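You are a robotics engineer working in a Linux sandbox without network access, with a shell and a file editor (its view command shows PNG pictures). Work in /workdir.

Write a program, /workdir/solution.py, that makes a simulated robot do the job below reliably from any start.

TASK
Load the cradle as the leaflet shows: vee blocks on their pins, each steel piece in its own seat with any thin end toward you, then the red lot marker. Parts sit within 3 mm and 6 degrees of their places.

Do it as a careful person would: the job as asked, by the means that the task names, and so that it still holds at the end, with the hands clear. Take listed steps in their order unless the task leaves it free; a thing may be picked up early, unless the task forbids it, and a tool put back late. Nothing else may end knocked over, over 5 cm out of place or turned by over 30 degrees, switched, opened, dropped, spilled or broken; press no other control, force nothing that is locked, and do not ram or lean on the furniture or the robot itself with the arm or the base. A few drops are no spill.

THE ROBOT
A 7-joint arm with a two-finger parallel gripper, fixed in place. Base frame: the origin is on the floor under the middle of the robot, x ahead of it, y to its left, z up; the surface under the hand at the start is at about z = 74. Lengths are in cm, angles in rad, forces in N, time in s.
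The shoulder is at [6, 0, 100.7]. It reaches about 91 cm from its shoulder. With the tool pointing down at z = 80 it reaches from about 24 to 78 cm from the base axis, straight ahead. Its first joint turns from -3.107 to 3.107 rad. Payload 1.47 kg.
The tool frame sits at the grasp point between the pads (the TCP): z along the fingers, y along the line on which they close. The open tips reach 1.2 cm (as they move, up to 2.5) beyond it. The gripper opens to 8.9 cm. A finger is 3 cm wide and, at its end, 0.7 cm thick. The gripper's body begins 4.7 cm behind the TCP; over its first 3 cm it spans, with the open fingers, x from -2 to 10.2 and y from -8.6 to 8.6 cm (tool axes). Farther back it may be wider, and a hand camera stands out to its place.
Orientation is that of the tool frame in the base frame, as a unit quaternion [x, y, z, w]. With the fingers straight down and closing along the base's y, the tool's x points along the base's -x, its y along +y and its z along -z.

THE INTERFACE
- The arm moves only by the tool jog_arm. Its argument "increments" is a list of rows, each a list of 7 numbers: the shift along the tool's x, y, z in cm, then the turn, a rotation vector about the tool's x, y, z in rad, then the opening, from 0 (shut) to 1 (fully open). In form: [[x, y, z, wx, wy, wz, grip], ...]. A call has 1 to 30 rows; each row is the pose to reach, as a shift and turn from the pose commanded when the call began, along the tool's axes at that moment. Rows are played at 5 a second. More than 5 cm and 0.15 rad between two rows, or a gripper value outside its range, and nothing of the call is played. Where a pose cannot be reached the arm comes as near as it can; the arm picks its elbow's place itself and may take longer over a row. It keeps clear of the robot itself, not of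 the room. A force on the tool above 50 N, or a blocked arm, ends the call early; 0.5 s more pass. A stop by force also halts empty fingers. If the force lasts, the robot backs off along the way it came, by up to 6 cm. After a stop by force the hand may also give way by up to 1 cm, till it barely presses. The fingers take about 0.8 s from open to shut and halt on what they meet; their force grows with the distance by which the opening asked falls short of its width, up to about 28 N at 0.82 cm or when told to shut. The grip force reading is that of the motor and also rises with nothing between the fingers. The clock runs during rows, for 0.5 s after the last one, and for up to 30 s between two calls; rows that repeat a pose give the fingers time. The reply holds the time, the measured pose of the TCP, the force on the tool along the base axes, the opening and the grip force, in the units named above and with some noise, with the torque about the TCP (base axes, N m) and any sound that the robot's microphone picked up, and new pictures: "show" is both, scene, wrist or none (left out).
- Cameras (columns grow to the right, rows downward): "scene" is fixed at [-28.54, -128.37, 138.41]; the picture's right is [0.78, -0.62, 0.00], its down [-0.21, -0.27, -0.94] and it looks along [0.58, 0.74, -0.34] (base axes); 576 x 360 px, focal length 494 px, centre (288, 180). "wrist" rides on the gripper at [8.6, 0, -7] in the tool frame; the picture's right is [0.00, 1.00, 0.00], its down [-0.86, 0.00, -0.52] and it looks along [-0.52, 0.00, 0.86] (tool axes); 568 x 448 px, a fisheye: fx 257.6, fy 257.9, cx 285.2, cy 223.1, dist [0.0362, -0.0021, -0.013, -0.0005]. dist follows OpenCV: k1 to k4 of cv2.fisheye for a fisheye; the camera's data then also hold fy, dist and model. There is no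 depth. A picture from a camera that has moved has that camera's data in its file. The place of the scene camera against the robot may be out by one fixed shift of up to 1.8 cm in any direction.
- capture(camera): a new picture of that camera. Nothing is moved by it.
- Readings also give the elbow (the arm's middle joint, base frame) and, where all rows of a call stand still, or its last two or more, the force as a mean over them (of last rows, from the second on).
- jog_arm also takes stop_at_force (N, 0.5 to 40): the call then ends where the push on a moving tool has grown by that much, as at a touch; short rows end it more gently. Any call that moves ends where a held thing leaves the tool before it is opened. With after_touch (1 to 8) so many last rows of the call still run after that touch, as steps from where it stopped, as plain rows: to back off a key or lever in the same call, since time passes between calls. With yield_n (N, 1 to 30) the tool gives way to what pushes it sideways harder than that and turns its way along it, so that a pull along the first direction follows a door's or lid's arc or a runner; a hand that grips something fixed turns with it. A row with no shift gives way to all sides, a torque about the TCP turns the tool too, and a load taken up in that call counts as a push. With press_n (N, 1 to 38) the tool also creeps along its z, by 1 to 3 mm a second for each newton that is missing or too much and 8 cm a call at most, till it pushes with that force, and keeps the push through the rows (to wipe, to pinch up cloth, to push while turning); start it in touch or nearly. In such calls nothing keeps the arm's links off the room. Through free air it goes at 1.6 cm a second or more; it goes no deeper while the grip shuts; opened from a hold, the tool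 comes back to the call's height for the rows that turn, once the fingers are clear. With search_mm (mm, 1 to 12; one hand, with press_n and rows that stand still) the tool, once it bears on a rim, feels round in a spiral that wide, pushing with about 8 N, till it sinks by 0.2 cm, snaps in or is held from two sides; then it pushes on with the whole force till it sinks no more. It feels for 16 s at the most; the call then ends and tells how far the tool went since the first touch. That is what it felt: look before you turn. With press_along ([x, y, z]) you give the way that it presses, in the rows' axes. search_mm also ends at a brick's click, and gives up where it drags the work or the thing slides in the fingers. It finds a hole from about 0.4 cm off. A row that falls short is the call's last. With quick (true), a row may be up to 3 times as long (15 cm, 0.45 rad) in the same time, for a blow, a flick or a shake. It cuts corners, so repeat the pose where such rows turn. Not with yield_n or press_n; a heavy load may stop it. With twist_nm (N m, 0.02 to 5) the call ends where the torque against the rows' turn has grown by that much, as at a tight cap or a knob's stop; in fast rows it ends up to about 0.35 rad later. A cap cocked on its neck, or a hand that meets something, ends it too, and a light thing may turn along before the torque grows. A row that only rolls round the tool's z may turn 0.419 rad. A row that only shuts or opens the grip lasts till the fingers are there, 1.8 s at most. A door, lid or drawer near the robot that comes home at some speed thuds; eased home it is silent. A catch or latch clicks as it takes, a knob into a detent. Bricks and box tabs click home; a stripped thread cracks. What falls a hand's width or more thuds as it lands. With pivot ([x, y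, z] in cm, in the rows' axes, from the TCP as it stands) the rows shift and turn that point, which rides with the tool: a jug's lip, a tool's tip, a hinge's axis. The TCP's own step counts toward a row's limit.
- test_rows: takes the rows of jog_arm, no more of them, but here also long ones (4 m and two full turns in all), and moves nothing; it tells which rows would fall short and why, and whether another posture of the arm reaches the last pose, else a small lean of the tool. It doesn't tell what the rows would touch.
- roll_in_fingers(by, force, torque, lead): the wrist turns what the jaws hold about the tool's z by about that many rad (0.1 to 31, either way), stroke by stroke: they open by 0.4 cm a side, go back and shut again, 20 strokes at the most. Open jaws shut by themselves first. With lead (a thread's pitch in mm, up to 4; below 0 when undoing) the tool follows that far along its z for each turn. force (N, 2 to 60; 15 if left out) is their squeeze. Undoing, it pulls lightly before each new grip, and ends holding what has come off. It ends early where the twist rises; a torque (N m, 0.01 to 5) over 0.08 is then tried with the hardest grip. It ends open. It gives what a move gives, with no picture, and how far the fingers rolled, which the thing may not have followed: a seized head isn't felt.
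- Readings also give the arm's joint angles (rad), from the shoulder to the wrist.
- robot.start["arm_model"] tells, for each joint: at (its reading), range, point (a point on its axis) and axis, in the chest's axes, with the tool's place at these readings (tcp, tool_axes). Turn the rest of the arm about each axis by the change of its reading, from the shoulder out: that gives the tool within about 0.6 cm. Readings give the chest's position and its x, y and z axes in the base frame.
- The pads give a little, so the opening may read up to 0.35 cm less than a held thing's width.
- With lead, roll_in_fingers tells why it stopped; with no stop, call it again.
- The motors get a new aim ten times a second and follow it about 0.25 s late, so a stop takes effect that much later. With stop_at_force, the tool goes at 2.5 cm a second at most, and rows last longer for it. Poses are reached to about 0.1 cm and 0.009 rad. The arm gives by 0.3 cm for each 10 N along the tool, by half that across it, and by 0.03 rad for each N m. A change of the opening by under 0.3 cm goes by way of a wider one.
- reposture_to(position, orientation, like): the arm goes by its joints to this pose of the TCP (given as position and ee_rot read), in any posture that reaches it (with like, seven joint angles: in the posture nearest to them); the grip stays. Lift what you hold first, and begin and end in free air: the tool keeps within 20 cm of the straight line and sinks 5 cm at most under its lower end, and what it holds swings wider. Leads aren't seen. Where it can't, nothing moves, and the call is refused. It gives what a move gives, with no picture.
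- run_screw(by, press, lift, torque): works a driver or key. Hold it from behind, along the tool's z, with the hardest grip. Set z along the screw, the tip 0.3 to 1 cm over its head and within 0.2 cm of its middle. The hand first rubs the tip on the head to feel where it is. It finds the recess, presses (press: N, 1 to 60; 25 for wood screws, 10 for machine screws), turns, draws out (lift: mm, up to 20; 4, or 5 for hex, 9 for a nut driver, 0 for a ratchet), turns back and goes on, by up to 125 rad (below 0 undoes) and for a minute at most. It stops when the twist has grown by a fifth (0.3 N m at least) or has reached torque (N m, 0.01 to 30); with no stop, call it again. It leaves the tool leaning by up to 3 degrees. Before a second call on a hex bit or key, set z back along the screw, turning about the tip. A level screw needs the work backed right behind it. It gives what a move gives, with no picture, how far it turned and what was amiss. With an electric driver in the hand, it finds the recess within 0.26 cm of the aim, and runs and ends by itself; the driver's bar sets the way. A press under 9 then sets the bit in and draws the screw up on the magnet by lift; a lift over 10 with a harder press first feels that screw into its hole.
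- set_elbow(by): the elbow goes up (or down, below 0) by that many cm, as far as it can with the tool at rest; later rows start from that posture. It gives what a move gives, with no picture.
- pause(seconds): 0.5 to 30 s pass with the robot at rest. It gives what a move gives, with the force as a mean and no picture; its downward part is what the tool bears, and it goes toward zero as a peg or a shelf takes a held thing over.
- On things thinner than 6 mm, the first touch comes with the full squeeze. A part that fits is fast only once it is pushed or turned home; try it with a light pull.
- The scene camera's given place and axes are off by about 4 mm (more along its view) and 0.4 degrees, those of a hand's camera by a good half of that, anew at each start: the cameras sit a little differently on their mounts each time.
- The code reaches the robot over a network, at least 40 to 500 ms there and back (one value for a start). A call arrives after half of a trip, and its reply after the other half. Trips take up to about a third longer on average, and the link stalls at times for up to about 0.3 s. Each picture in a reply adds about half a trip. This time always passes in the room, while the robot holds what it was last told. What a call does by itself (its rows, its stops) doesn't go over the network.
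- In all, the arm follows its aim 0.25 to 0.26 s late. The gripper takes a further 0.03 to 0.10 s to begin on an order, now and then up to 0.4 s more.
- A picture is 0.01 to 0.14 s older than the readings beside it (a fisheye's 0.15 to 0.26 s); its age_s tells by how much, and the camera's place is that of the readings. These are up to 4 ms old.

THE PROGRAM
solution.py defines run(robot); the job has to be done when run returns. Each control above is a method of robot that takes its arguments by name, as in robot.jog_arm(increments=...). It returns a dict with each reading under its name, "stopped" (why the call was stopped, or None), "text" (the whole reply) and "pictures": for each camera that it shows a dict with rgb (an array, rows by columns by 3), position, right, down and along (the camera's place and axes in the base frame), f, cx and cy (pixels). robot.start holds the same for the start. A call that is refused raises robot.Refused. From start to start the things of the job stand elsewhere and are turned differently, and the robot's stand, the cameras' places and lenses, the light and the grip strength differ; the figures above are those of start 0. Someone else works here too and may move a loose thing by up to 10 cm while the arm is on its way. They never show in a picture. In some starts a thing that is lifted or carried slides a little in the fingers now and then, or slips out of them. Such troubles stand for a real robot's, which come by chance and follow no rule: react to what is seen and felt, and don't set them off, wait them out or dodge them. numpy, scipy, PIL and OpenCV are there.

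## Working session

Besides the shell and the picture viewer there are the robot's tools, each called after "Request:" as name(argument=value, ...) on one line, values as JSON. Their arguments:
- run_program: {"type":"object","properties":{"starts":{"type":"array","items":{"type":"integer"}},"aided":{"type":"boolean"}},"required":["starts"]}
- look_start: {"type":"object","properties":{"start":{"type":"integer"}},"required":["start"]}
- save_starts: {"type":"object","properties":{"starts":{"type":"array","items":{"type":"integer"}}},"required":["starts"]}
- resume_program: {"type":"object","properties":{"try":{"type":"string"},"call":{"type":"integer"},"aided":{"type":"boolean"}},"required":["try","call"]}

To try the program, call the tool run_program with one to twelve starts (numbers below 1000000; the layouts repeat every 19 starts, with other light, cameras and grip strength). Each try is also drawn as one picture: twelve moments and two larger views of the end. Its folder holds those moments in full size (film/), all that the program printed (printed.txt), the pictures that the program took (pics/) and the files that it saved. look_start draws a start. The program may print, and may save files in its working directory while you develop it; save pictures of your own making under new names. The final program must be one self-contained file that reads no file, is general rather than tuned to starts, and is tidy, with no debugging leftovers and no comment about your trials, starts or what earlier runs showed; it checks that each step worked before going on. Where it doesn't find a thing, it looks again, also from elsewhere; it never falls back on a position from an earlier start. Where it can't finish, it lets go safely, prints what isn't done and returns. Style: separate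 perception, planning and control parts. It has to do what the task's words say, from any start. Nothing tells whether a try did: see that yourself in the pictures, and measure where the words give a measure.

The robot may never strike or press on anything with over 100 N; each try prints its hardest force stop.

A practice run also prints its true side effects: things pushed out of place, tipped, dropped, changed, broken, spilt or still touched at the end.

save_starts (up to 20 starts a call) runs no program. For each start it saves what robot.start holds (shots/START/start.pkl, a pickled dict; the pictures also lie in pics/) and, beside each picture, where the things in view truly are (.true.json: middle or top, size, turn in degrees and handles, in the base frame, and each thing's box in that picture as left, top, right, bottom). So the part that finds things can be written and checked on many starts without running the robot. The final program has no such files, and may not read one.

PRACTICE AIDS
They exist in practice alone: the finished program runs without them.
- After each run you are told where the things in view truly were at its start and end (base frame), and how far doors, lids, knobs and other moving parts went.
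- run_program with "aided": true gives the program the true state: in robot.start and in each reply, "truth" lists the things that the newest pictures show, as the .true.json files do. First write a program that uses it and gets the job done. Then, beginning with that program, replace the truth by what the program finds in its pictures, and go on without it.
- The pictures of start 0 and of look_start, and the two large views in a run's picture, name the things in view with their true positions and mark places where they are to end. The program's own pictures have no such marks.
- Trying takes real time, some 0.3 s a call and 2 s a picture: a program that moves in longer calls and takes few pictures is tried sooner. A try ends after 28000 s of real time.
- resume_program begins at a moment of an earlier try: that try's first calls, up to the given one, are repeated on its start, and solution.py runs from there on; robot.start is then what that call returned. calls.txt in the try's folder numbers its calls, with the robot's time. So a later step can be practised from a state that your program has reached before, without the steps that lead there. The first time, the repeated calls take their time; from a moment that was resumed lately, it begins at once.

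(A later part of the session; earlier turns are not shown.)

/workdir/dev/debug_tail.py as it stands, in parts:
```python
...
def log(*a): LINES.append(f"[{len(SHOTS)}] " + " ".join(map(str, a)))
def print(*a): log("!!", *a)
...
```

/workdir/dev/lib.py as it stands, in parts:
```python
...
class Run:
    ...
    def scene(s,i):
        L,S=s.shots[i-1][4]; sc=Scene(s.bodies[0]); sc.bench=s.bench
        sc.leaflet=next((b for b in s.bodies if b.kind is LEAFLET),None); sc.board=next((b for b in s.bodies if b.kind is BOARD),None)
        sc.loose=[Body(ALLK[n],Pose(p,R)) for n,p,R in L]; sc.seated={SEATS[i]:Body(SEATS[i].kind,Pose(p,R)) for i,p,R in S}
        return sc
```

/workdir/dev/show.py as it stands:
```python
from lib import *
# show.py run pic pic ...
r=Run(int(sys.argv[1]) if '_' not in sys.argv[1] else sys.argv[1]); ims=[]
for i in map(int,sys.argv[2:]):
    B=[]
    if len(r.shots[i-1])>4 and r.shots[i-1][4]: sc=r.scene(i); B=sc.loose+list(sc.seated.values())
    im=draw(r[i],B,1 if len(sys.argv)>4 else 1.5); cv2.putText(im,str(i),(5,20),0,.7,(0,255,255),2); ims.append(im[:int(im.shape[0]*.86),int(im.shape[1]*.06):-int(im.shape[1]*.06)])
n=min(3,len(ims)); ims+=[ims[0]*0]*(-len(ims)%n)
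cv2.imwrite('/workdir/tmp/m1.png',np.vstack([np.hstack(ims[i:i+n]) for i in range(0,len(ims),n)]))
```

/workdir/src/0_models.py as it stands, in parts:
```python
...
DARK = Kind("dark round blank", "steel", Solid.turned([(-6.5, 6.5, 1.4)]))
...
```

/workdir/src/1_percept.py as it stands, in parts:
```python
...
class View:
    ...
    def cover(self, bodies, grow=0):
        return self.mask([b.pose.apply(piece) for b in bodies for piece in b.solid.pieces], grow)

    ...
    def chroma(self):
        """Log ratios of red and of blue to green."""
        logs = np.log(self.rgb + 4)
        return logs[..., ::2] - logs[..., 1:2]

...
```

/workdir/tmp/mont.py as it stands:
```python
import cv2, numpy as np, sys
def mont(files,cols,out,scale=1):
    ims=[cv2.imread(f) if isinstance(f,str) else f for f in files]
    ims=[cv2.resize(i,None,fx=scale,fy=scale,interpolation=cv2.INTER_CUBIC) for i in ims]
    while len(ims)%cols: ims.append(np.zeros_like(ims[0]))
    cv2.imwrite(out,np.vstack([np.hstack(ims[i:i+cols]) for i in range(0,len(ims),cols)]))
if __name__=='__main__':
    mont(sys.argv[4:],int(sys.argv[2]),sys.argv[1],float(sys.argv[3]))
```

Request:
run_program(starts=[4,8,9,12,14,16], aided=true)

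```text
start 4: the program ran to its end; ended at 766 s after 288 calls; force stops 0; side effects: none; picture: runs/014_start4/film.png
truly, at the start (base frame, cm): low vee block middle [64.9, 18.1, 75.3], turned -164.0 degrees; low vee block middle [47.6, -13.2, 75.3], turned -49.0 degrees; low vee block middle [75.8, 20.9, 75.3], turned 79.0 degrees; low vee block middle [70.8, -1.9, 75.3], turned 153.0 degrees; low vee block middle [38.2, -17.4, 75.3], turned 104.0 degrees; low vee block middle [38.5, 6.0, 75.3], turned -95.0 degrees; low vee block middle [39.6, -6.4, 75.3], turned -112.0 degrees; high vee block middle [46.6, -5.1, 75.6], turned -81.0 degrees; high vee block middle [55.6, 23.7, 75.6], turned 57.0 degrees; low vee block middle [50.1, -20.0, 75.3], turned 83.0 degrees; lot marker middle [49.8, 8.2, 76.2], turned 125.0 degrees; dark round blank middle [63.2, -37.8, 75.7], turned 100.0 degrees; bright round blank middle [44.5, -56.9, 75.9], turned -80.0 degrees; rusty stepped blank middle [75.9, -45.9, 75.7], turned 106.0 degrees; rusty stepped blank middle [51.9, -44.2, 76.1], turned 100.0 degrees; flanged shaft middle [42.8, -28.9, 75.4], turned -174.0 degrees
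truly, at the end (base frame, cm): low vee block middle [54.9, -9.8, 77.7], turned -90.0 degrees; low vee block middle [63.3, -9.8, 77.7], turned 90.0 degrees; low vee block middle [54.9, -28.4, 77.7], turned 90.0 degrees; low vee block middle [63.3, -22.2, 77.7], turned -90.0 degrees; low vee block middle [54.9, -3.6, 77.7], turned -90.0 degrees; low vee block middle [63.3, -28.4, 77.7], turned -90.0 degrees; high vee block middle [54.9, -16.0, 78.0], turned 90.0 degrees; high vee block middle [54.9, -22.2, 78.0], turned 90.0 degrees; low vee block middle [63.3, -16.0, 77.7], turned -90.0 degrees; lot marker middle [59.1, 1.0, 78.6], turned -160.0 degrees; dark round blank middle [59.0, -3.6, 79.6], turned -90.0 degrees; bright round blank middle [59.1, -9.8, 79.5], turned -90.0 degrees; rusty stepped blank middle [59.0, -22.2, 79.7], turned -90.0 degrees; rusty stepped blank middle [59.2, -16.0, 79.7], turned -90.0 degrees; flanged shaft middle [59.2, -28.4, 79.4], turned -90.0 degrees; leaflet middle [87.7, -17.5, 87.3], turned -86.0 degrees
6 mishaps; [127] !! The cradle is loaded.

start 8: the program ran to its end; ended at 572 s after 233 calls; force stops 0; side effects: none; picture: runs/014_start8/film.png
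truly, at the start (base frame, cm): low vee block middle [56.0, 16.4, 75.3], turned -21.0 degrees; low vee block middle [39.8, 6.1, 75.3], turned 175.0 degrees; low vee block middle [63.4, 28.7, 75.3], turned -113.0 degrees; low vee block middle [68.3, 18.1, 75.3], turned -177.0 degrees; low vee block middle [39.7, -11.0, 75.3], turned -33.0 degrees; low vee block middle [43.6, 29.1, 75.3], turned -15.0 degrees; low vee block middle [46.1, -17.3, 75.3], turned 154.0 degrees; high vee block middle [68.4, -7.9, 75.6], turned -84.0 degrees; high vee block middle [47.8, 18.7, 75.6], turned 3.0 degrees; low vee block middle [51.5, 28.3, 75.3], turned 102.0 degrees; lot marker middle [48.2, 0.3, 76.2], turned -115.0 degrees; dark round blank middle [58.9, -38.9, 75.4], turned -101.0 degrees; bright round blank middle [41.0, -23.5, 75.3], turned -101.0 degrees; rusty stepped blank middle [69.2, -57.1, 76.1], turned -170.0 degrees; rusty stepped blank middle [51.8, -47.1, 76.1], turned -94.0 degrees; flanged shaft middle [63.2, -49.0, 76.6], turned -10.0 degrees
truly, at the end (base frame, cm): low vee block middle [63.3, 1.4, 77.7], turned 90.0 degrees; low vee block middle [63.3, -17.2, 77.7], turned -90.0 degrees; low vee block middle [54.9, -4.8, 77.7], turned -90.0 degrees; low vee block middle [63.3, -23.4, 77.7], turned -90.0 degrees; low vee block middle [63.3, -11.0, 77.7], turned 90.0 degrees; low vee block middle [54.9, -23.4, 77.7], turned 90.0 degrees; low vee block middle [63.3, -4.8, 77.7], turned -90.0 degrees; high vee block middle [54.9, -11.0, 78.0], turned 90.0 degrees; high vee block middle [54.9, -17.2, 78.0], turned 90.0 degrees; low vee block middle [54.9, 1.4, 77.7], turned 90.0 degrees; dark round blank middle [59.1, 1.4, 79.6], turned 90.0 degrees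; bright round blank middle [59.1, -4.8, 79.5], turned -90.0 degrees; rusty stepped blank middle [59.2, -17.2, 79.7], turned -90.0 degrees; rusty stepped blank middle [59.1, -11.0, 79.7], turned -90.0 degrees; flanged shaft middle [59.3, -23.4, 79.4], turned -90.0 degrees; leaflet middle [87.7, -6.3, 87.3], turned -78.0 degrees
0 mishaps; [104] !! The cradle is loaded.

start 9: the program ran to its end; ended at 962 s after 253 calls; force stops 0; side effects: none; picture: runs/014_start9/film.png
truly, at the start (base frame, cm): low vee block middle [67.9, -8.2, 75.3], turned -130.0 degrees; low vee block middle [42.1, 14.5, 75.3], turned -93.0 degrees; low vee block middle [40.0, -18.1, 75.3], turned 64.0 degrees; low vee block middle [59.1, 4.3, 75.3], turned 157.0 degrees; low vee block middle [34.0, 11.7, 75.3], turned 41.0 degrees; low vee block middle [60.7, -13.3, 75.3], turned 88.0 degrees; low vee block middle [49.4, 20.7, 75.3], turned 100.0 degrees; high vee block middle [33.1, -10.7, 75.6], turned -123.0 degrees; high vee block middle [38.3, 1.9, 75.6], turned 166.0 degrees; low vee block middle [79.8, 11.6, 75.3], turned -118.0 degrees; lot marker middle [50.5, 7.7, 76.2], turned 111.0 degrees; dark round blank middle [55.3, -58.5, 76.6], turned 10.0 degrees; bright round blank middle [40.5, -30.1, 75.3], turned -40.0 degrees; rusty stepped blank middle [60.9, -54.1, 76.9], turned 8.0 degrees; rusty stepped blank middle [68.5, -56.4, 75.5], turned -4.0 degrees; flanged shaft middle [41.7, -45.8, 75.8], turned 66.0 degrees
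truly, at the end (base frame, cm): low vee block middle [58.3, -8.6, 77.7], turned 90.0 degrees; low vee block middle [58.3, -27.2, 77.7], turned -90.0 degrees; low vee block middle [58.3, -14.8, 77.7], turned -90.0 degrees; low vee block middle [58.3, -21.0, 77.7], turned -90.0 degrees; low vee block middle [58.3, -33.4, 77.7], turned 90.0 degrees; low vee block middle [49.9, -14.8, 77.7], turned 90.0 degrees; low vee block middle [49.9, -8.6, 77.7], turned 90.0 degrees; high vee block middle [49.9, -21.0, 78.0], turned -90.0 degrees; high vee block middle [49.9, -27.2, 78.0], turned -90.0 degrees; low vee block middle [49.9, -33.4, 77.7], turned 90.0 degrees; lot marker middle [50.5, 7.7, 76.2], turned 111.0 degrees; dark round blank middle [60.1, 15.0, 75.4], turned 30.0 degrees; bright round blank middle [40.5, -30.1, 75.3], turned -40.0 degrees; rusty stepped blank middle [60.9, -54.2, 76.9], turned 8.0 degrees; rusty stepped blank middle [68.5, -56.4, 75.5], turned -4.0 degrees; flanged shaft middle [41.7, -45.8, 75.8], turned 66.0 degrees
11 mishaps; [123] !! Not done: dark round blank for seat 1, bright round blank for

start 12: the program ran to its end; ended at 829 s after 310 calls; force stops 0; side effects: none; picture: runs/014_start12/film.png
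truly, at the start (base frame, cm): low vee block middle [64.4, 18.5, 75.3], turned -56.0 degrees; low vee block middle [43.9, -0.8, 75.3], turned 45.0 degrees; low vee block middle [51.0, 12.2, 75.3], turned 39.0 degrees; low vee block middle [69.8, 7.1, 75.3], turned -78.0 degrees; low vee block middle [71.8, 27.1, 75.3], turned 78.0 degrees; low vee block middle [63.5, 11.1, 75.3], turned 62.0 degrees; low vee block middle [47.6, -23.7, 75.3], turned -143.0 degrees; high vee block middle [80.2, 10.3, 75.6], turned -34.0 degrees; high vee block middle [40.5, 13.0, 75.6], turned 52.0 degrees; low vee block middle [57.2, 19.1, 75.3], turned 56.0 degrees; lot marker middle [54.3, 25.9, 76.2], turned 152.0 degrees; dark round blank middle [75.8, -47.5, 75.4], turned 11.0 degrees; bright round blank middle [39.0, -19.2, 75.3], turned -170.0 degrees; rusty stepped blank middle [70.4, -42.5, 75.5], turned -151.0 degrees; rusty stepped blank middle [43.9, -59.7, 76.3], turned -161.0 degrees; flanged shaft middle [44.0, -37.6, 75.4], turned -108.0 degrees
truly, at the end (base frame, cm): low vee block middle [54.9, -9.8, 77.7], turned 90.0 degrees; low vee block middle [63.3, -22.2, 77.7], turned 90.0 degrees; low vee block middle [63.3, -28.4, 77.7], turned 90.0 degrees; low vee block middle [54.9, -28.4, 77.7], turned -90.0 degrees; low vee block middle [63.3, -9.8, 77.7], turned 90.0 degrees; low vee block middle [63.3, -16.0, 77.7], turned -90.0 degrees; high vee block middle [54.9, -22.2, 78.0], turned -90.0 degrees; high vee block middle [54.9, -16.0, 78.0], turned 90.0 degrees; low vee block middle [54.9, -3.6, 77.7], turned 90.0 degrees; lot marker middle [59.1, 1.0, 78.6], turned -150.0 degrees; dark round blank middle [59.1, -3.6, 79.6], turned -90.0 degrees; bright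 round blank middle [59.2, -9.8, 79.5], turned -90.0 degrees; rusty stepped blank middle [59.0, -22.2, 79.7], turned 90.0 degrees; rusty stepped blank middle [59.1, -16.0, 79.7], turned -90.0 degrees; flanged shaft middle [59.2, -28.4, 79.4], turned -90.0 degrees; leaflet middle [87.5, -16.1, 87.3], turned -88.0 degrees
9 mishaps; [131] !! The cradle is loaded.

start 14: the program ran to its end; ended at 513 s after 205 calls; force stops 0; side effects: none; picture: runs/014_start14/film.png
truly, at the start (base frame, cm): low vee block middle [45.9, 15.8, 75.3], turned 5.0 degrees; low vee block middle [69.0, 21.3, 75.3], turned -29.0 degrees; low vee block middle [82.6, 17.3, 75.3], turned 53.0 degrees; low vee block middle [44.8, 37.1, 75.3], turned 116.0 degrees; low vee block middle [58.3, 39.3, 75.3], turned 117.0 degrees; low vee block middle [54.5, 6.7, 75.3], turned 117.0 degrees; low vee block middle [76.2, 29.7, 75.3], turned -166.0 degrees; high vee block middle [53.7, 25.7, 75.6], turned 16.0 degrees; high vee block middle [75.6, 14.4, 75.6], turned 164.0 degrees; low vee block middle [65.2, 29.2, 75.3], turned 89.0 degrees; lot marker middle [47.6, -3.5, 76.2], turned -71.0 degrees; dark round blank middle [70.4, -28.2, 75.4], turned -94.0 degrees; bright round blank middle [51.0, -24.6, 75.3], turned 49.0 degrees; rusty stepped blank middle [80.8, -43.7, 75.5], turned 118.0 degrees; rusty stepped blank middle [50.1, -51.7, 75.7], turned -17.0 degrees; flanged shaft middle [58.6, -40.8, 76.6], turned 0.0 degrees
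truly, at the end (base frame, cm): low vee block middle [68.3, -6.0, 77.7], turned 90.0 degrees; low vee block middle [68.3, 0.2, 77.7], turned 90.0 degrees; low vee block middle [65.9, 28.0, 75.0], turned 121.0 degrees; low vee block middle [59.9, 0.2, 77.7], turned 90.0 degrees; low vee block middle [59.9, 6.4, 77.7], turned 90.0 degrees; low vee block middle [68.3, 6.4, 77.7], turned -90.0 degrees; low vee block middle [68.3, -18.4, 77.7], turned -90.0 degrees; high vee block middle [53.7, 25.7, 75.6], turned 16.0 degrees; high vee block middle [75.6, 14.4, 75.6], turned 164.0 degrees; low vee block middle [68.3, -12.2, 77.7], turned 90.0 degrees; lot marker middle [47.6, -3.5, 76.2], turned -71.0 degrees; dark round blank middle [70.4, -28.2, 75.4], turned -94.0 degrees; bright round blank middle [51.0, -24.6, 75.3], turned 49.0 degrees; rusty stepped blank middle [80.8, -43.7, 75.5], turned 118.0 degrees; rusty stepped blank middle [50.1, -51.7, 75.7], turned -17.0 degrees; flanged shaft middle [58.6, -40.8, 76.6], turned 0.0 degrees
6 mishaps; [98] !! Not done: low vee block for near pins 5, high vee block for ne

start 16: the program ran to its end; ended at 440 s after 190 calls; force stops 0; side effects: none; picture: runs/014_start16/film.png
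truly, at the start (base frame, cm): low vee block middle [39.1, 9.6, 75.3], turned 110.0 degrees; low vee block middle [42.6, 23.7, 75.3], turned -179.0 degrees; low vee block middle [31.9, 13.4, 75.3], turned 51.0 degrees; low vee block middle [50.8, 7.9, 75.3], turned 50.0 degrees; low vee block middle [28.3, -2.2, 75.3], turned -123.0 degrees; low vee block middle [49.0, 14.4, 75.3], turned 89.0 degrees; low vee block middle [35.2, -26.2, 75.3], turned 71.0 degrees; high vee block middle [73.3, 8.3, 75.6], turned -7.0 degrees; high vee block middle [68.2, 20.9, 75.6], turned -63.0 degrees; low vee block middle [57.8, -11.4, 75.3], turned 143.0 degrees; lot marker middle [43.8, 15.4, 76.2], turned -103.0 degrees; dark round blank middle [58.1, -35.8, 75.4], turned -10.0 degrees; bright round blank middle [28.8, -33.4, 75.3], turned -174.0 degrees; rusty stepped blank middle [61.6, -65.4, 75.5], turned 104.0 degrees; rusty stepped blank middle [71.4, -47.8, 75.5], turned -95.0 degrees; flanged shaft middle [36.8, -37.6, 75.4], turned 161.0 degrees
truly, at the end (base frame, cm): low vee block middle [53.3, -33.4, 77.7], turned -90.0 degrees; low vee block middle [42.6, 23.7, 75.3], turned -179.0 degrees; low vee block middle [55.1, 13.2, 75.0], turned 119.0 degrees; low vee block middle [53.3, -21.0, 77.7], turned 90.0 degrees; low vee block middle [53.3, -27.2, 77.7], turned -90.0 degrees; low vee block middle [44.9, -8.6, 77.7], turned 90.0 degrees; low vee block middle [53.3, -14.8, 77.7], turned -90.0 degrees; high vee block middle [73.3, 8.3, 75.6], turned -7.0 degrees; high vee block middle [68.2, 20.9, 75.6], turned -63.0 degrees; low vee block middle [53.3, -8.6, 77.7], turned 90.0 degrees; lot marker middle [43.8, 15.4, 76.2], turned -103.0 degrees; dark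 round blank middle [58.1, -35.8, 75.4], turned -10.0 degrees; bright round blank middle [28.8, -33.4, 75.3], turned -174.0 degrees; rusty stepped blank middle [61.6, -65.4, 75.5], turned 104.0 degrees; rusty stepped blank middle [71.4, -47.8, 75.5], turned -95.0 degrees; flanged shaft middle [36.8, -37.6, 75.4], turned 161.0 degrees
2 mishaps; [87] !! Not done: low vee block for near pins 2, low vee block for nea
```

```bash
cd /workdir && cat > dev/mis.sh <<'E'
#!/bin/bash
# print only the attempts that did not go smoothly
for s in "$@"; do d=$(ls -d /workdir/runs/*_start$s | tail -1); echo "#### $d"; python - $d/log.txt <<'P'
import sys,re
L=open(sys.argv[1]).read().split('\n'); B=[]
for l in L:
    if '] == ' in l: B.append([])
    l=re.sub(r' \[(-?\d+\.\d+, ){6}-?\d+\.\d+\]$','',l) if ' off ' not in l else l
    l=re.sub(r'; the commanded.*|; the comm.*| vee block| round blank| stepped blank|stopped in row ','',l); l=re.sub(r'-?0\. +(?=[ \]\-\d])|-?0\.(?=\])','0 ',l); l=re.sub(' +',' ',l); l=re.sub(r'!! .* for [^:]*: ','!! ',l)
    B[-1].append(l[:150])
name=lambda b: b[0].split('== ')[1].rsplit(' ',1)[0]
for i,b in enumerate(B):
    if i and (any(('!!' in l and 'is loaded' not in l) or 'FORCE' in l for l in b) or (i+1<len(B) and name(B[i+1])==name(b))):
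        b=[l for l in b if not (' confirm ' in l and sum(' confirm ' in m for m in b)>5 and 'BAD' not in l)]
        print('\n'.join(b))
P
done
E
chmod +x dev/mis.sh; dev/mis.sh 16 14 | head -150
```

```text
#### /workdir/runs/014_start16
[35] == low for near pins 2 208.2
[36] measure low 0.87 [ 0.01 -0.05 0 ]
[36] grasp 0.0 [ 0.48 29.29 76.99 0 0 0.41] 4.2 2.0 True
[37] measure low 0.85 [-0.02 0 0 ]
[37] shut 2.01 23.1 [0.3, -0.3, 0.0]
[37] off [-5.76 20.73 0.92] [0 0 -0.43] 0.0 7: the held thing left the tool
[37] !! a move ended early (7: the held thing left the tool
[37] == low for near pins 2 220.6
[43] measure low 0.88 [ 0 -0.02 0 ]
[43] grasp 12.0 [ 0.55 33.17 76.59 0 0 0.09] 6.6 4.4 False
[44] measure low 0.0 [ 0.03 -0.05 0 ]
[44] !! it is not between the fingers
[44] == low for near pins 2 246.1
[50] measure low 0.87 [-0.02 -0.03 0 ]
[50] grasp 12.0 [ 0.34 25.55 76.59 0 0 0.41] 6.6 4.4 False
[51] measure low 0.95 [-0.01 0.01 0 ]
[51] shut 4.39 22.5 [-0.2, -0.5, 0.6]
[52] measure low 0.91 [-0.04 0.12 0 ]
[52] == low for near pins 2 279.5
[55] measure low 0.85 [ 0.01 -0.02 0 ]
[55] grasp 12.0 [ 0.26 50.84 76.59 0 0 0.26] 6.6 4.4 False
[56] measure low 0.94 [-0.02 0.02 0 ]
[56] shut 4.41 23.0 [-0.1, 0.0, 0.8]
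[57] measure low 0.92 [-0.04 0.08 0 ]
[57] == low for near pins 2 302.4
[60] measure low 0.84 [-0.01 -0.02 0 ]
[60] grasp 12.0 [ 0.26 50.84 76.6 0 0 0.26] 6.6 4.4 False
[61] measure low 0.96 [-0.02 0 0 ]
[61] shut 4.42 23.1 [-0.8, 0.0, 0.3]
[62] measure low 0.91 [-0.01 0.07 0 ]
[62] == low for near pins 2 325.2
[65] measure low 0.82 [-0.02 0.02 0 ]
[65] grasp 12.0 [ 0.26 50.81 76.6 0 0 0.26] 6.6 4.4 False
[66] measure low 0.95 [ 0.01 -0.01 0 ]
[66] shut 4.42 22.2 [-1.1, -0.1, -0.4]
[67] measure low 0.9 [-0.03 0.13 0 ]
[67] == low for near pins 2 348.0
[70] measure low 0.84 [-0.02 -0.04 0 ]
[70] grasp 12.0 [ 0.26 50.81 76.6 0 0 0.26] 6.6 4.4 False
[71] measure low 0.95 [ 0.01 -0.01 0 ]
[71] shut 4.37 23.0 [0.9, 0.6, 0.8]
[72] measure low 0.92 [-0.03 0.08 0 ]
[72] == low for near pins 2 371.4
[75] measure low 0.82 [0 0 0 ]
[75] grasp 12.0 [ 0.26 50.82 76.59 0 0 0.27] 6.6 4.4 False
[76] measure low 0.95 [-0.03 -0.03 0 ]
[76] shut 4.39 23.2 [0.1, 0.8, -0.7]
[77] measure low 0.92 [-0.01 0.16 0 ]
[77] == low for near pins 2 394.2
[80] measure low 0.81 [ 0 -0.03 0 ]
[80] grasp 12.0 [ 0.26 50.83 76.59 0 0 0.26] 6.6 4.4 False
[81] measure low 0.95 [-0.02 -0.02 0 ]
[81] shut 4.41 22.7 [0.0, -0.2, 0.7]
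[82] measure low 0.91 [0.04 0.15 0 ]
[82] == low for near pins 2 417.0
[85] measure low 0.84 [-0.02 -0.03 0 ]
[85] grasp 12.0 [ 0.27 50.93 76.59 0 0 0.25] 6.6 4.4 False
[86] measure low 0.95 [-0.01 0 0 ]
[86] shut 4.43 22.8 [-0.5, 0.0, 0.3]
[87] measure low 0.91 [0.03 0.12 0 ]
[87] == low for near pins 2 440.2
[87] !! Not done: low for near pins 2, low for near pins 5, high for near pins 3, high for near pins 4, dark for seat 1, bright for seat 2, rusty for 
[87] cpu 31

#### /workdir/runs/014_start14
[39] == low for near pins 5 213.4
[40] measure low 0.84 [0.04 0.02 0 ]
[40] grasp 3.8 [ 0.22 77.78 77.59 0.16 -0.35 0.44] 5.1 2.0 True
[41] measure low 0.69 [-0.03 0.01 0 ]
[41] shut 2.04 27.9 [0.5, -0.1, 0.2]
[42] held [0.23 0.51 0.64 0.62] [-0.77 0 0.43] [0 -0.2 0 ]
[43] held [0.75 0.78 0.77 0.77] [ 0.06 0 0.04] [0 0.01 0 ]
[43] down [0.1 0.08 0.58]
[43] off [-0.65 0.45 -0.4 ] [0.02 0 0.01] 2.04 [-0.84, 0.773, 0.419, 1.51, 0.241, 1.204, -2.182]
[43] felt [-0.55 0.53 0.18]
[44] confirm near pins 5 0.0 [-0.05 -0.09 0 ] 0.001
[44] == low for near pins 5 255.9
[45] off [-0.22 -0.02 -0.59] [0 0 -0.01] 8.88 [-0.182, -0.098, -0.061, 2.512, -0.021, 0.429, 0.021]
[45] !! a move ended early (out of reach)
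[45] == low for near pins 5 263.3
[51] measure low 0.78 [ 0.05 0.08 0 ]
[51] grasp 15.8 [-0.39 53.07 78.89 0 0 1.49] 7.6 4.4 False
[52] measure low 0.9 [-0.01 -0.01 0 ]
[52] shut 0.0 23.3 [-0.4, -0.3, -1.0]
[52] !! the fingers did not shut squarely on it
[52] == low for near pins 5 291.4
[58] measure low 0.8 [-0.05 -0.12 0 ]
[58] grasp 15.9 [-0.39 53.05 78.89 0 0 -1.65] 7.6 4.4 False
[59] measure low 0.85 [ 0 -0.01 0 ]
[59] shut 0.0 21.2 [0.4, 0.4, -0.3]
[59] !! the fingers did not shut squarely on it
[59] == low for near pins 5 325.5
[65] measure low 0.79 [-0.03 -0.11 0 ]
[65] grasp 16.2 [-0.39 53.08 78.69 0 0 -1.39] 5.0 4.4 False
[66] measure low 0.79 [0 -0.02 0 ]
[66] shut 0.0 20.8 [0.0, -0.1, -0.3]
[66] !! the fingers did not shut squarely on it
[66] == low for near pins 5 359.7
[72] measure low 0.75 [ 0 0.13 0 ]
[72] grasp 15.5 [-0.39 52.67 78.49 0 0 1.74] 5.6 4.4 False
[73] measure low 0.9 [ 0.01 -0.04 0 ]
[73] shut 0.0 20.9 [0.0, -0.8, 0.4]
[73] !! the fingers did not shut squarely on it
[73] == low for near pins 5 394.8
[79] measure low 0.79 [-0.06 -0.23 0 ]
[79] measure bright 0.8 [-0.06 -0.22 0 ]
[79] grasp 15.8 [-0.41 52.77 78.64 0.21 0.04 -1.38] 6.6 4.4 False
[80] measure low 0.78 [ 0 -0.01 0 ]
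[80] shut 0.0 19.9 [-0.5, 0.1, 0.8]
[80] !! the fingers did not shut squarely on it
[80] == low for near pins 5 428.1
[86] measure low 0.8 [-0.02 0.01 0 ]
[86] grasp 14.2 [-0.4 52. 77.3 0.21 0.04 1.74] 5.0 4.4 False
[87] measure low 0.75 [0 -0.01 0 ]
[87] shut 4.39 27.4 [0.8, 0.4, -0.5]
[88] measure low 0.83 [0.05 0.04 0 ]
[88] == low for near pins 5 472.9
[91] measure low 0.79 [0.07 0.05 0 ]
[91] grasp 12.0 [ 0.43 66.52 77.04 0 0 0.09] 6.6 4.4 False
[92] measure low 0.75 [0 -0.02 0 ]
[92] shut 4.38 27.8 [-0.4, -0.5, 0.1]
[93] measure low 0.84 [-0.03 -0.01 0 ]
[93] == low for near pins 5 492.8
[96] measure low 0.78 [-0.01 0.03 0 ]
[96] grasp 12.0 [ 0.44 66.21 77.04 0 0 0.08] 6.6 4.4 False
[97] measure low 0.75 [ 0.02 -0.03 0 ]
[97] shut 4.39 27.3 [-0.1, 0.0, 0.2]
[98] measure low 0.85 [ 0.03 -0.01 0 ]
[98] == low for near pins 5 512.9
[98] !! Not done: low for near pins 5, high for near pins 3, high for near pins 4, dark for seat 1, bright for seat 2, rusty for seat 3, rusty for sea
[98] cpu 76
```

```bash
cd /workdir/dev; python show.py 16 43 44 51; cp ../tmp/m1.png ../tmp/m2.png; python show.py 14 41 42 43 44 51 52; python ../tmp/mont.py ../tmp/m1.png 1 1 ../tmp/m2.png ../tmp/m1.png
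```

```text
(no output)
```

View /workdir/tmp/m1.png

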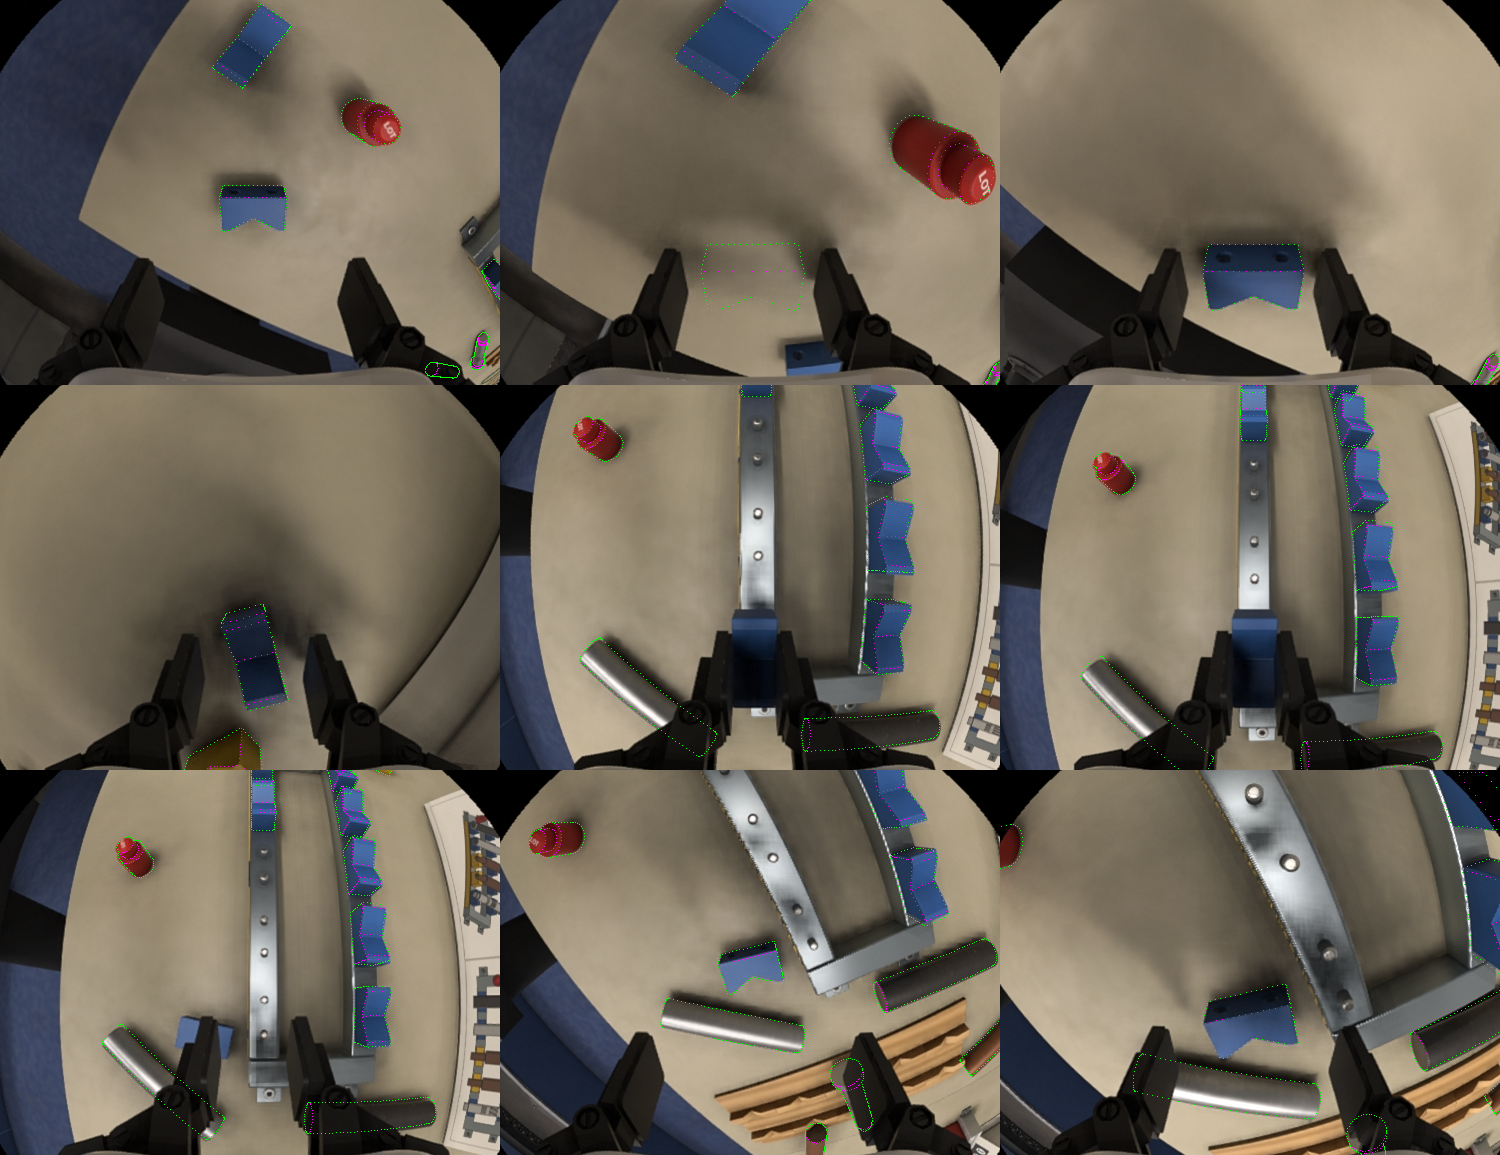

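```bash
cd /workdir; dev/mis.sh 9 | head -40;  dev/mis.sh 12 4 | head -150
```

```text
#### /workdir/runs/014_start9
[35] == low for near pins 2 284.0
[36] measure low 0.78 [-0.03 0.03 0 ]
[36] grasp 9.2 [-0.24 57.12 76.93 0 0 0.21] 6.6 4.4 False
[37] measure low 0.78 [-0.05 -0.01 0 ]
[37] shut 4.42 23.8 [0.5, -0.5, -0.3]
[38] measure low 0.82 [ 0.01 -0.01 0 ]
[38] == low for near pins 2 336.7
[39] measure low 0.82 [ 0.07 -0.02 0 ]
[39] grasp 0.1 [ 0.27 56.14 77.02 0 0 -1.31] 4.2 2.0 True
[40] measure low 0.77 [-0.04 0.02 0 ]
[40] shut 2.0 23.5 [0.5, 0.6, -0.7]
[40] off [-0.11 -0.01 0.73] [ 0 0 0 ] 0.0 24: the held thing left the tool
[40] !! a move ended early (24: the held thing left the tool
[40] == low for near pins 2 354.6
[44] measure low 0.73 [-0.02 -0.03 0 ]
[44] grasp 8.0 [-0.32 51.04 76.93 0 0 0.33] 6.6 4.4 False
[45] measure low 0.72 [-0.07 0.05 0 ]
[45] shut 4.38 23.4 [-0.3, -0.4, -0.8]
[46] measure low 0.82 [ 0.04 0.02 0 ]
[62] == dark for seat 1 531.8
[64] measure dark 0.45 [-0.02 -0.03 0.1 ]
[64] !! it is no longer where it was seen
[64] == dark for seat 1 541.5
[69] measure dark 0.53 [-0.03 -0.04 0 ]
[69] grasp 4.3 [-0.86 75.61 78.98 -0.1 -0.15 2.55] 5.0 2.8 True
[70] measure dark 0.36 [-0.03 0 0 ]
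[70] !! it is not between the fingers
[70] == dark for seat 1 575.3
[76] measure dark 0.51 [-0.03 -0.06 0.06]
[76] grasp 4.5 [-0.87 75.87 78.96 -0.18 -0.27 2.55] 5.0 2.8 True
[77] measure dark 0.37 [ 0.01 -0.02 0.01]
[77] !! it is not between the fingers
[77] == dark for seat 1 614.8
[83] measure dark 0.57 [ 0.01 -0.09 -0.04]
[83] grasp 5.1 [-0.88 76.56 78.04 -0.05 -0.36 2.5 ] 5.0 2.8 True
[84] measure dark 0.49 [-0.06 0.02 0.04]
[84] !! it is not between the fingers
[84] == dark for seat 1 655.9
[89] measure dark 0.53 [-0.02 -0.02 0.03]
#### /workdir/runs/014_start12
[11] == low for far pins 1 43.1
[12] measure low 0.91 [ 0.09 -0.09 0 ]
[12] grasp 0.1 [ 0.11 64.16 77.13 0 0 -1.46] 4.2 2.0 True
[13] measure low 0.0 [-0.04 0.05 0 ]
[13] !! it is not between the fingers
[44] == low for near pins 5 253.3
[45] measure low 0.82 [ 0.11 -0.13 0 ]
[45] grasp 0.9 [ 0.38 70.98 77.09 0.17 -0.12 0.97] 4.2 2.0 True
[46] measure low 0.77 [-0.07 0.03 0 ]
[46] shut 2.01 27.9 [0.5, 0.2, 0.8]
[46] !! there is no room to set it down
[46] == low for near pins 5 264.9
[50] measure low 0.85 [ 0.07 -0.13 0 ]
[50] grasp 0.9 [ 0.38 70.93 77.09 0.17 -0.12 0.97] 4.2 2.0 True
[51] measure low 0.82 [-0.03 0.07 0 ]
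[51] shut 2.01 27.7 [0.4, 0.5, -0.2]
[52] held [0.71 0.74 0.74 0.74] [-0.09 -0.01 0.02] [ 0 0.06 0 ]
[52] down [ 0.11 -0.03 0.86]
[52] off [-0.1 -0.19 -0.94] [ 0.05 -0.02 0 ] 2.01 [-0.749, 0.611, 0.182, 1.705, 0.089, 0.929, -2.224]
[52] felt [ 0.01 -0.22 -0.08]
[52] off [-0.13 0.3 -0.6 ] [ 0.01 0 0 ] 3.37 [-0.766, 0.532, 0.192, 1.662, 0.101, 1.056, -2.224]
[52] !! a move ended early (out of reach)
[67] == dark for seat 1 421.1
[70] measure dark 0.82 [ 0.04 -0.09 -0.07]
[70] grasp 20.5 [-0.59 82.66 77.81 -0.04 -0.51 -0.86] 4.0 2.8 True
[70] !! the fingers met something on the way down
[70] == dark for seat 1 450.0
[72] measure dark 0.76 [-0.04 -0.05 0 ]
[72] measure rusty 0.79 [ 0.14 0 0 ]
[72] grasp 19.8 [-0.59 82.66 77.81 -0.04 -0.51 2.28] 5.0 2.8 True
[72] !! the fingers met something on the way down
[72] == dark for seat 1 475.1
[75] measure dark 0.78 [0.04 0.09 0.03]
[75] grasp 22.5 [-0.59 82.64 77.84 -0.04 -0.51 -0.86] 5.0 2.8 True
[75] !! the fingers met something on the way down
[75] == dark for seat 1 504.9
[77] measure dark 0.72 [-0.11 0.02 0.06]
[77] measure rusty 0.72 [-0.26 0.23 0 ]
[77] grasp 22.4 [-0.59 82.57 77.91 0.1 -0.5 2.55] 5.9 2.8 True
[77] !! the fingers met something on the way down
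[77] == dark for seat 1 535.3
[79] measure dark 0.04 [ 0.02 0 -0.21]
[79] measure rusty 0.82 [ 0.1 0.14 0 ]
[79] !! it is no longer where it was seen
[79] == dark for seat 1 553.8
[81] measure dark 0.72 [-0.11 -0.1 0.1 ]
[81] grasp 21.2 [-0.58 85.24 77.17 -0.25 -0.79 -0.3 ] 7.0 2.8 False
[82] measure dark 0.73 [ 0.05 0.1 0 ]
[82] off [ 0.2 -0.01 0.57] [0 -0.01 -0.01] 2.97 [-0.382, 1.388, -0.429, 0.796, -0.038, 0.232, 0.639]
[82] shut 2.97 28.0 [-0.6, 0.3, 5.6]
[82] off [-0.07 0.21 -0.69] [ 0 0 0 ] 2.78 [-1.054, 0.75, 0.915, 2.012, -0.459, 0.239, -0.468]
[82] !! a move ended early (out of reach)
#### /workdir/runs/014_start4
[23] == low for far pins 4 135.1
[24] measure low 0.86 [ 0.07 -0.01 0 ]
[24] grasp 0.0 [-0.49 36.65 77.17 0 0 -0.84] 4.2 2.0 True
[25] measure low 0.79 [-0.02 -0.03 0 ]
[25] shut 1.99 19.4 [0.6, -0.4, 0.2]
[26] held [0.69 0.72 0.72 0.72] [ 0.06 0.02 -0.16] [0 0.03 0 ]
[26] down [0.04 0.05 0.95]
[26] off [-0.06 -0.05 -0.86] [ 0.01 -0.01 -0.01] 1.99 [-0.506, 0.674, 0.175, 1.611, -0.164, 0.85, -1.829]
[26] felt [-0.02 0 0.09]
[26] off [-0.67 -0.58 -0.98] [ 0 0.02 -0.01] 3.38 [-0.517, 0.593, 0.18, 1.581, -0.148, 0.976, -1.84]
[26] !! a move ended early (out of reach)
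[26] == low for far pins 4 180.1
[30] measure low 0.84 [ 0.06 -0.13 0 ]
[30] grasp 0.1 [-0.37 61.55 79.7 0.01 -0.02 -1.2 ] 4.2 2.0 True
[31] measure low 0.77 [-0.04 -0.03 0 ]
[31] shut 2.01 19.5 [-3.2, 0.1, 1.5]
[32] held [0.51 0.63 0.62 0.63] [-0.06 0.01 0.01] [0 0.06 0 ]
[32] down [0.02 0.06 0.95]
[32] off [-0.08 -0.04 -0.93] [0 -0.02 0 ] 2.01 [-0.543, 0.667, 0.232, 1.639, -0.269, 0.824, -1.754]
[32] felt [-0.06 0.02 0.02]
[32] off [-0.14 0.28 -0.95] [ 0 0.01 0 ] 3.37 [-0.55, 0.581, 0.253, 1.621, -0.237, 0.934, -1.772]
[32] !! a move ended early (out of reach)
[69] == bright for seat 2 443.9
[71] measure bright 0.78 [-0.04 -0.1 -0.14]
[71] grasp 5.9 [-0.98 69. 78.31 0.25 0.08 1.14] 4.8 2.6 True
[71] !! no clear path
[71] == bright for seat 2 454.9
[73] measure bright 0.81 [-0.03 0.04 0.13]
[73] grasp 3.5 [-0.97 68.77 78.32 0 0 1.15] 4.8 2.6 True
[74] measure bright 0.67 [0.02 0.03 0 ]
[74] shut 2.55 20.0 [-0.9, 1.5, 2.3]
[74] off [-13.94 -46.72 -0.82] [0 -0.01 0.18] 0.0 4: the held thing left the tool
[74] !! a move ended early (4: the held thing left the tool
[74] == bright for seat 2 505.2
[79] measure bright 0.83 [-0.01 -0.06 -0.16]
[79] grasp 3.6 [-0.98 68.76 78.27 0 0 1.12] 4.8 2.6 True
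[80] measure bright 0.69 [-0.06 0.01 0.01]
[80] shut 2.56 19.9 [0.8, -0.6, -0.6]
[80] off [-14.04 -46.79 -0.62] [-0.01 0 0.14] 0.01 4: the held thing left the tool
[80] !! a move ended early (4: the held thing left the tool
[96] == rusty for seat 4 625.3
[98] measure rusty 0.8 [-0.02 -0.07 0.16]
[98] grasp 4.8 [-0.59 82. 77.95 0.03 -0.45 -2.19] 5.2 3.0 True
[99] measure rusty 0.53 [-0.05 -0.01 0 ]
[99] !! it is not between the fingers
```

```bash
cd /workdir/dev; sed -n '/== rusty stepped blank for seat 4/,/== flanged/p' ../runs/014_start12/log.txt | cut -c1-120; grep "confirm seat [34]" ../runs/014_start12/log.txt; python show.py 9 64 69 70; cp ../tmp/m1.png ../tmp/m2.png; n=$(grep -m1 '== rusty stepped blank for seat 4' ../runs/014_start12/log.txt | tr -d '[' | cut -d']' -f1); python show.py 12 $((n+2)) $((n+4)) 130; python ../tmp/mont.py ../tmp/m1.png 1 1 ../tmp/m2.png ../tmp/m1.png
```

```text
[103] == rusty stepped blank for seat 4 690.9
[106] measure rusty stepped blank 0.84 [-0.85 -0.63 -0.07]
[106] grasp 1.7 [-0.58 74.93 77.19 -0.15 -0.35 -0.41] 5.2 3.0 True
[107] measure rusty stepped blank 0.75 [-0.    0.07  0.  ]
[107] shut 3.0 28.3 [0.2, 0.8, 0.9] [-0.696, 1.014, 0.218, 1.206, -0.578, 0.635, 0.803]
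[108] held [0.34 0.75 0.56 0.75] [-0.11 -0.06  0.2 ] [-0.    0.27  0.  ]
[109] held [0.79 0.76 0.76 0.76] [-0.01 -0.02  0.  ] [ 0.  0. -0.]
[109] down [ 0.15 -0.07  0.01] [-0.387, 0.63, 0.019, 1.576, -0.065, 1.045, 2.806]
[110] vees 0.71 -0.21
[111] vees 0.73 0.19
[112] confirm seat 4 0.85 [ 0.03 -0.07  0.  ] 0.001
[112] == flanged shaft for seat 5 738.1
[103] confirm seat 3 0.91 [-0.04  0.02 -0.  ] 0.001
[112] confirm seat 4 0.85 [ 0.03 -0.07  0.  ] 0.001
[123] confirm seat 3 0.83 [-0.    0.02  0.01] 0.002
[123] confirm seat 4 0.82 [-0.02 -0.03  0.02] 0.001
[131] confirm seat 3 0.82 [0.01 0.03 0.02] 0.002
[131] confirm seat 4 0.81 [ 0.   -0.02  0.03] 0.001
```

View /workdir/tmp/m1.png

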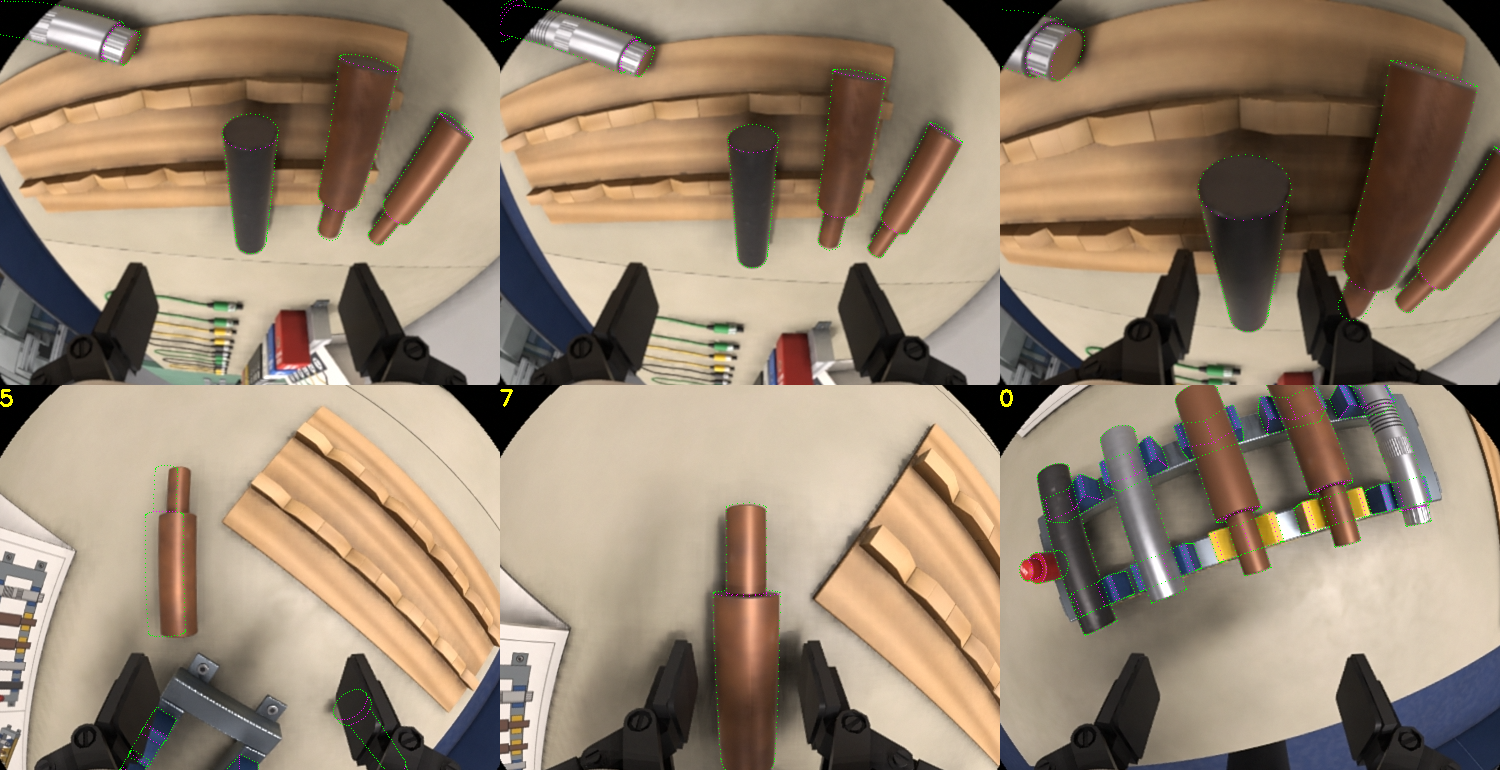

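```bash
cd /workdir/dev; cat > t20.py <<'E'
from lib import *
ims=[]
for s in (4,8,9,12,14,16):
    r=Run(s); best=[]
    for i in range(12,len(r.shots)+1):
        sc=r.scene(i); b=[b for b in sc.loose if b.kind is DARK]
        if b: best.append((np.linalg.norm(r.shots[i-1][1]-b[0].middle),i,b[0]))
    for d,i,b in sorted(best,key=lambda t:t[0])[:1]:
        v=r[i]; m=v.cover([b])&v.usable; o=v.cover([b],8)&~v.cover([b],2)&v.usable
        if m.sum()<50: continue
        c=v.chroma()-r.cam.bench_tint; l=np.log(v.rgb[...,1]+4); l-=np.percentile(l[v.usable],70)
        q=lambda a:np.percentile(a,[5,25,50,75,95]).round(2)
        print(s,i,r.cam.bench_tint,'in r',q(c[m,0]),'b',q(c[m,1]),'l',q(l[m]),'\n     out r',q(c[o,0]),'b',q(c[o,1]),'l',q(l[o]))
E
python t20.py
```

```text
4 66 [ 0.032 -0.054] in r [-0.05 -0.03 -0.02  0.    0.1 ] b [-0.03  0.08  0.12  0.14  0.15] l [-1.62 -1.38 -1.19 -0.94 -0.5 ] 
     out r [-0.08 -0.01 -0.    0.02  0.29] b [-0.23 -0.04  0.01  0.05  0.15] l [-1.25 -0.85 -0.62 -0.41 -0.08]
8 55 [ 0.063 -0.176] in r [-0.04 -0.02 -0.01  0.02  0.08] b [-0.06  0.02  0.1   0.12  0.14] l [-1.77 -1.36 -1.04 -0.81 -0.42] 
     out r [-0.01 -0.    0.01  0.16  0.25] b [-0.33 -0.16 -0.01  0.01  0.03] l [-1.95 -1.23 -0.76 -0.41  0.26]
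9 84 [ 0.074 -0.128] in r [-0.02  0.03  0.08  0.09  0.1 ] b [-0.02 -0.    0.01  0.04  0.09] l [-1.16 -0.99 -0.95 -0.9  -0.46] 
     out r [0.   0.01 0.21 0.23 0.28] b [-0.34 -0.27 -0.23 -0.02 -0.01] l [-1.11 -0.97 -0.85  0.26  0.41]
12 86 [ 0.076 -0.123] in r [-0.03 -0.02 -0.01  0.    0.03] b [-0.    0.06  0.1   0.12  0.14] l [-1.53 -1.36 -1.18 -0.93 -0.61] 
     out r [-0.01 -0.    0.    0.01  0.02] b [-0.03 -0.01 -0.    0.01  0.06] l [-1.03 -0.81 -0.6  -0.11  0.28]
14 30 [ 0.083 -0.176] in r [-0.05 -0.03 -0.02 -0.01  0.01] b [0.01 0.1  0.12 0.13 0.14] l [-2.04 -1.63 -1.48 -0.97 -0.61] 
     out r [-0.11 -0.03 -0.    0.    0.03] b [-0.04 -0.02 -0.    0.03  0.18] l [-2.19 -1.09 -0.16 -0.05 -0.03]
16 30 [ 0.087 -0.17 ] in r [-0.04 -0.03 -0.01  0.    0.03] b [-0.01  0.06  0.11  0.12  0.14] l [-1.64 -1.41 -1.21 -1.03 -0.55] 
     out r [-0.    0.    0.01  0.01  0.02] b [-0.03 -0.02 -0.02 -0.01  0.01] l [-0.93 -0.66 -0.32 -0.15 -0.02]
```

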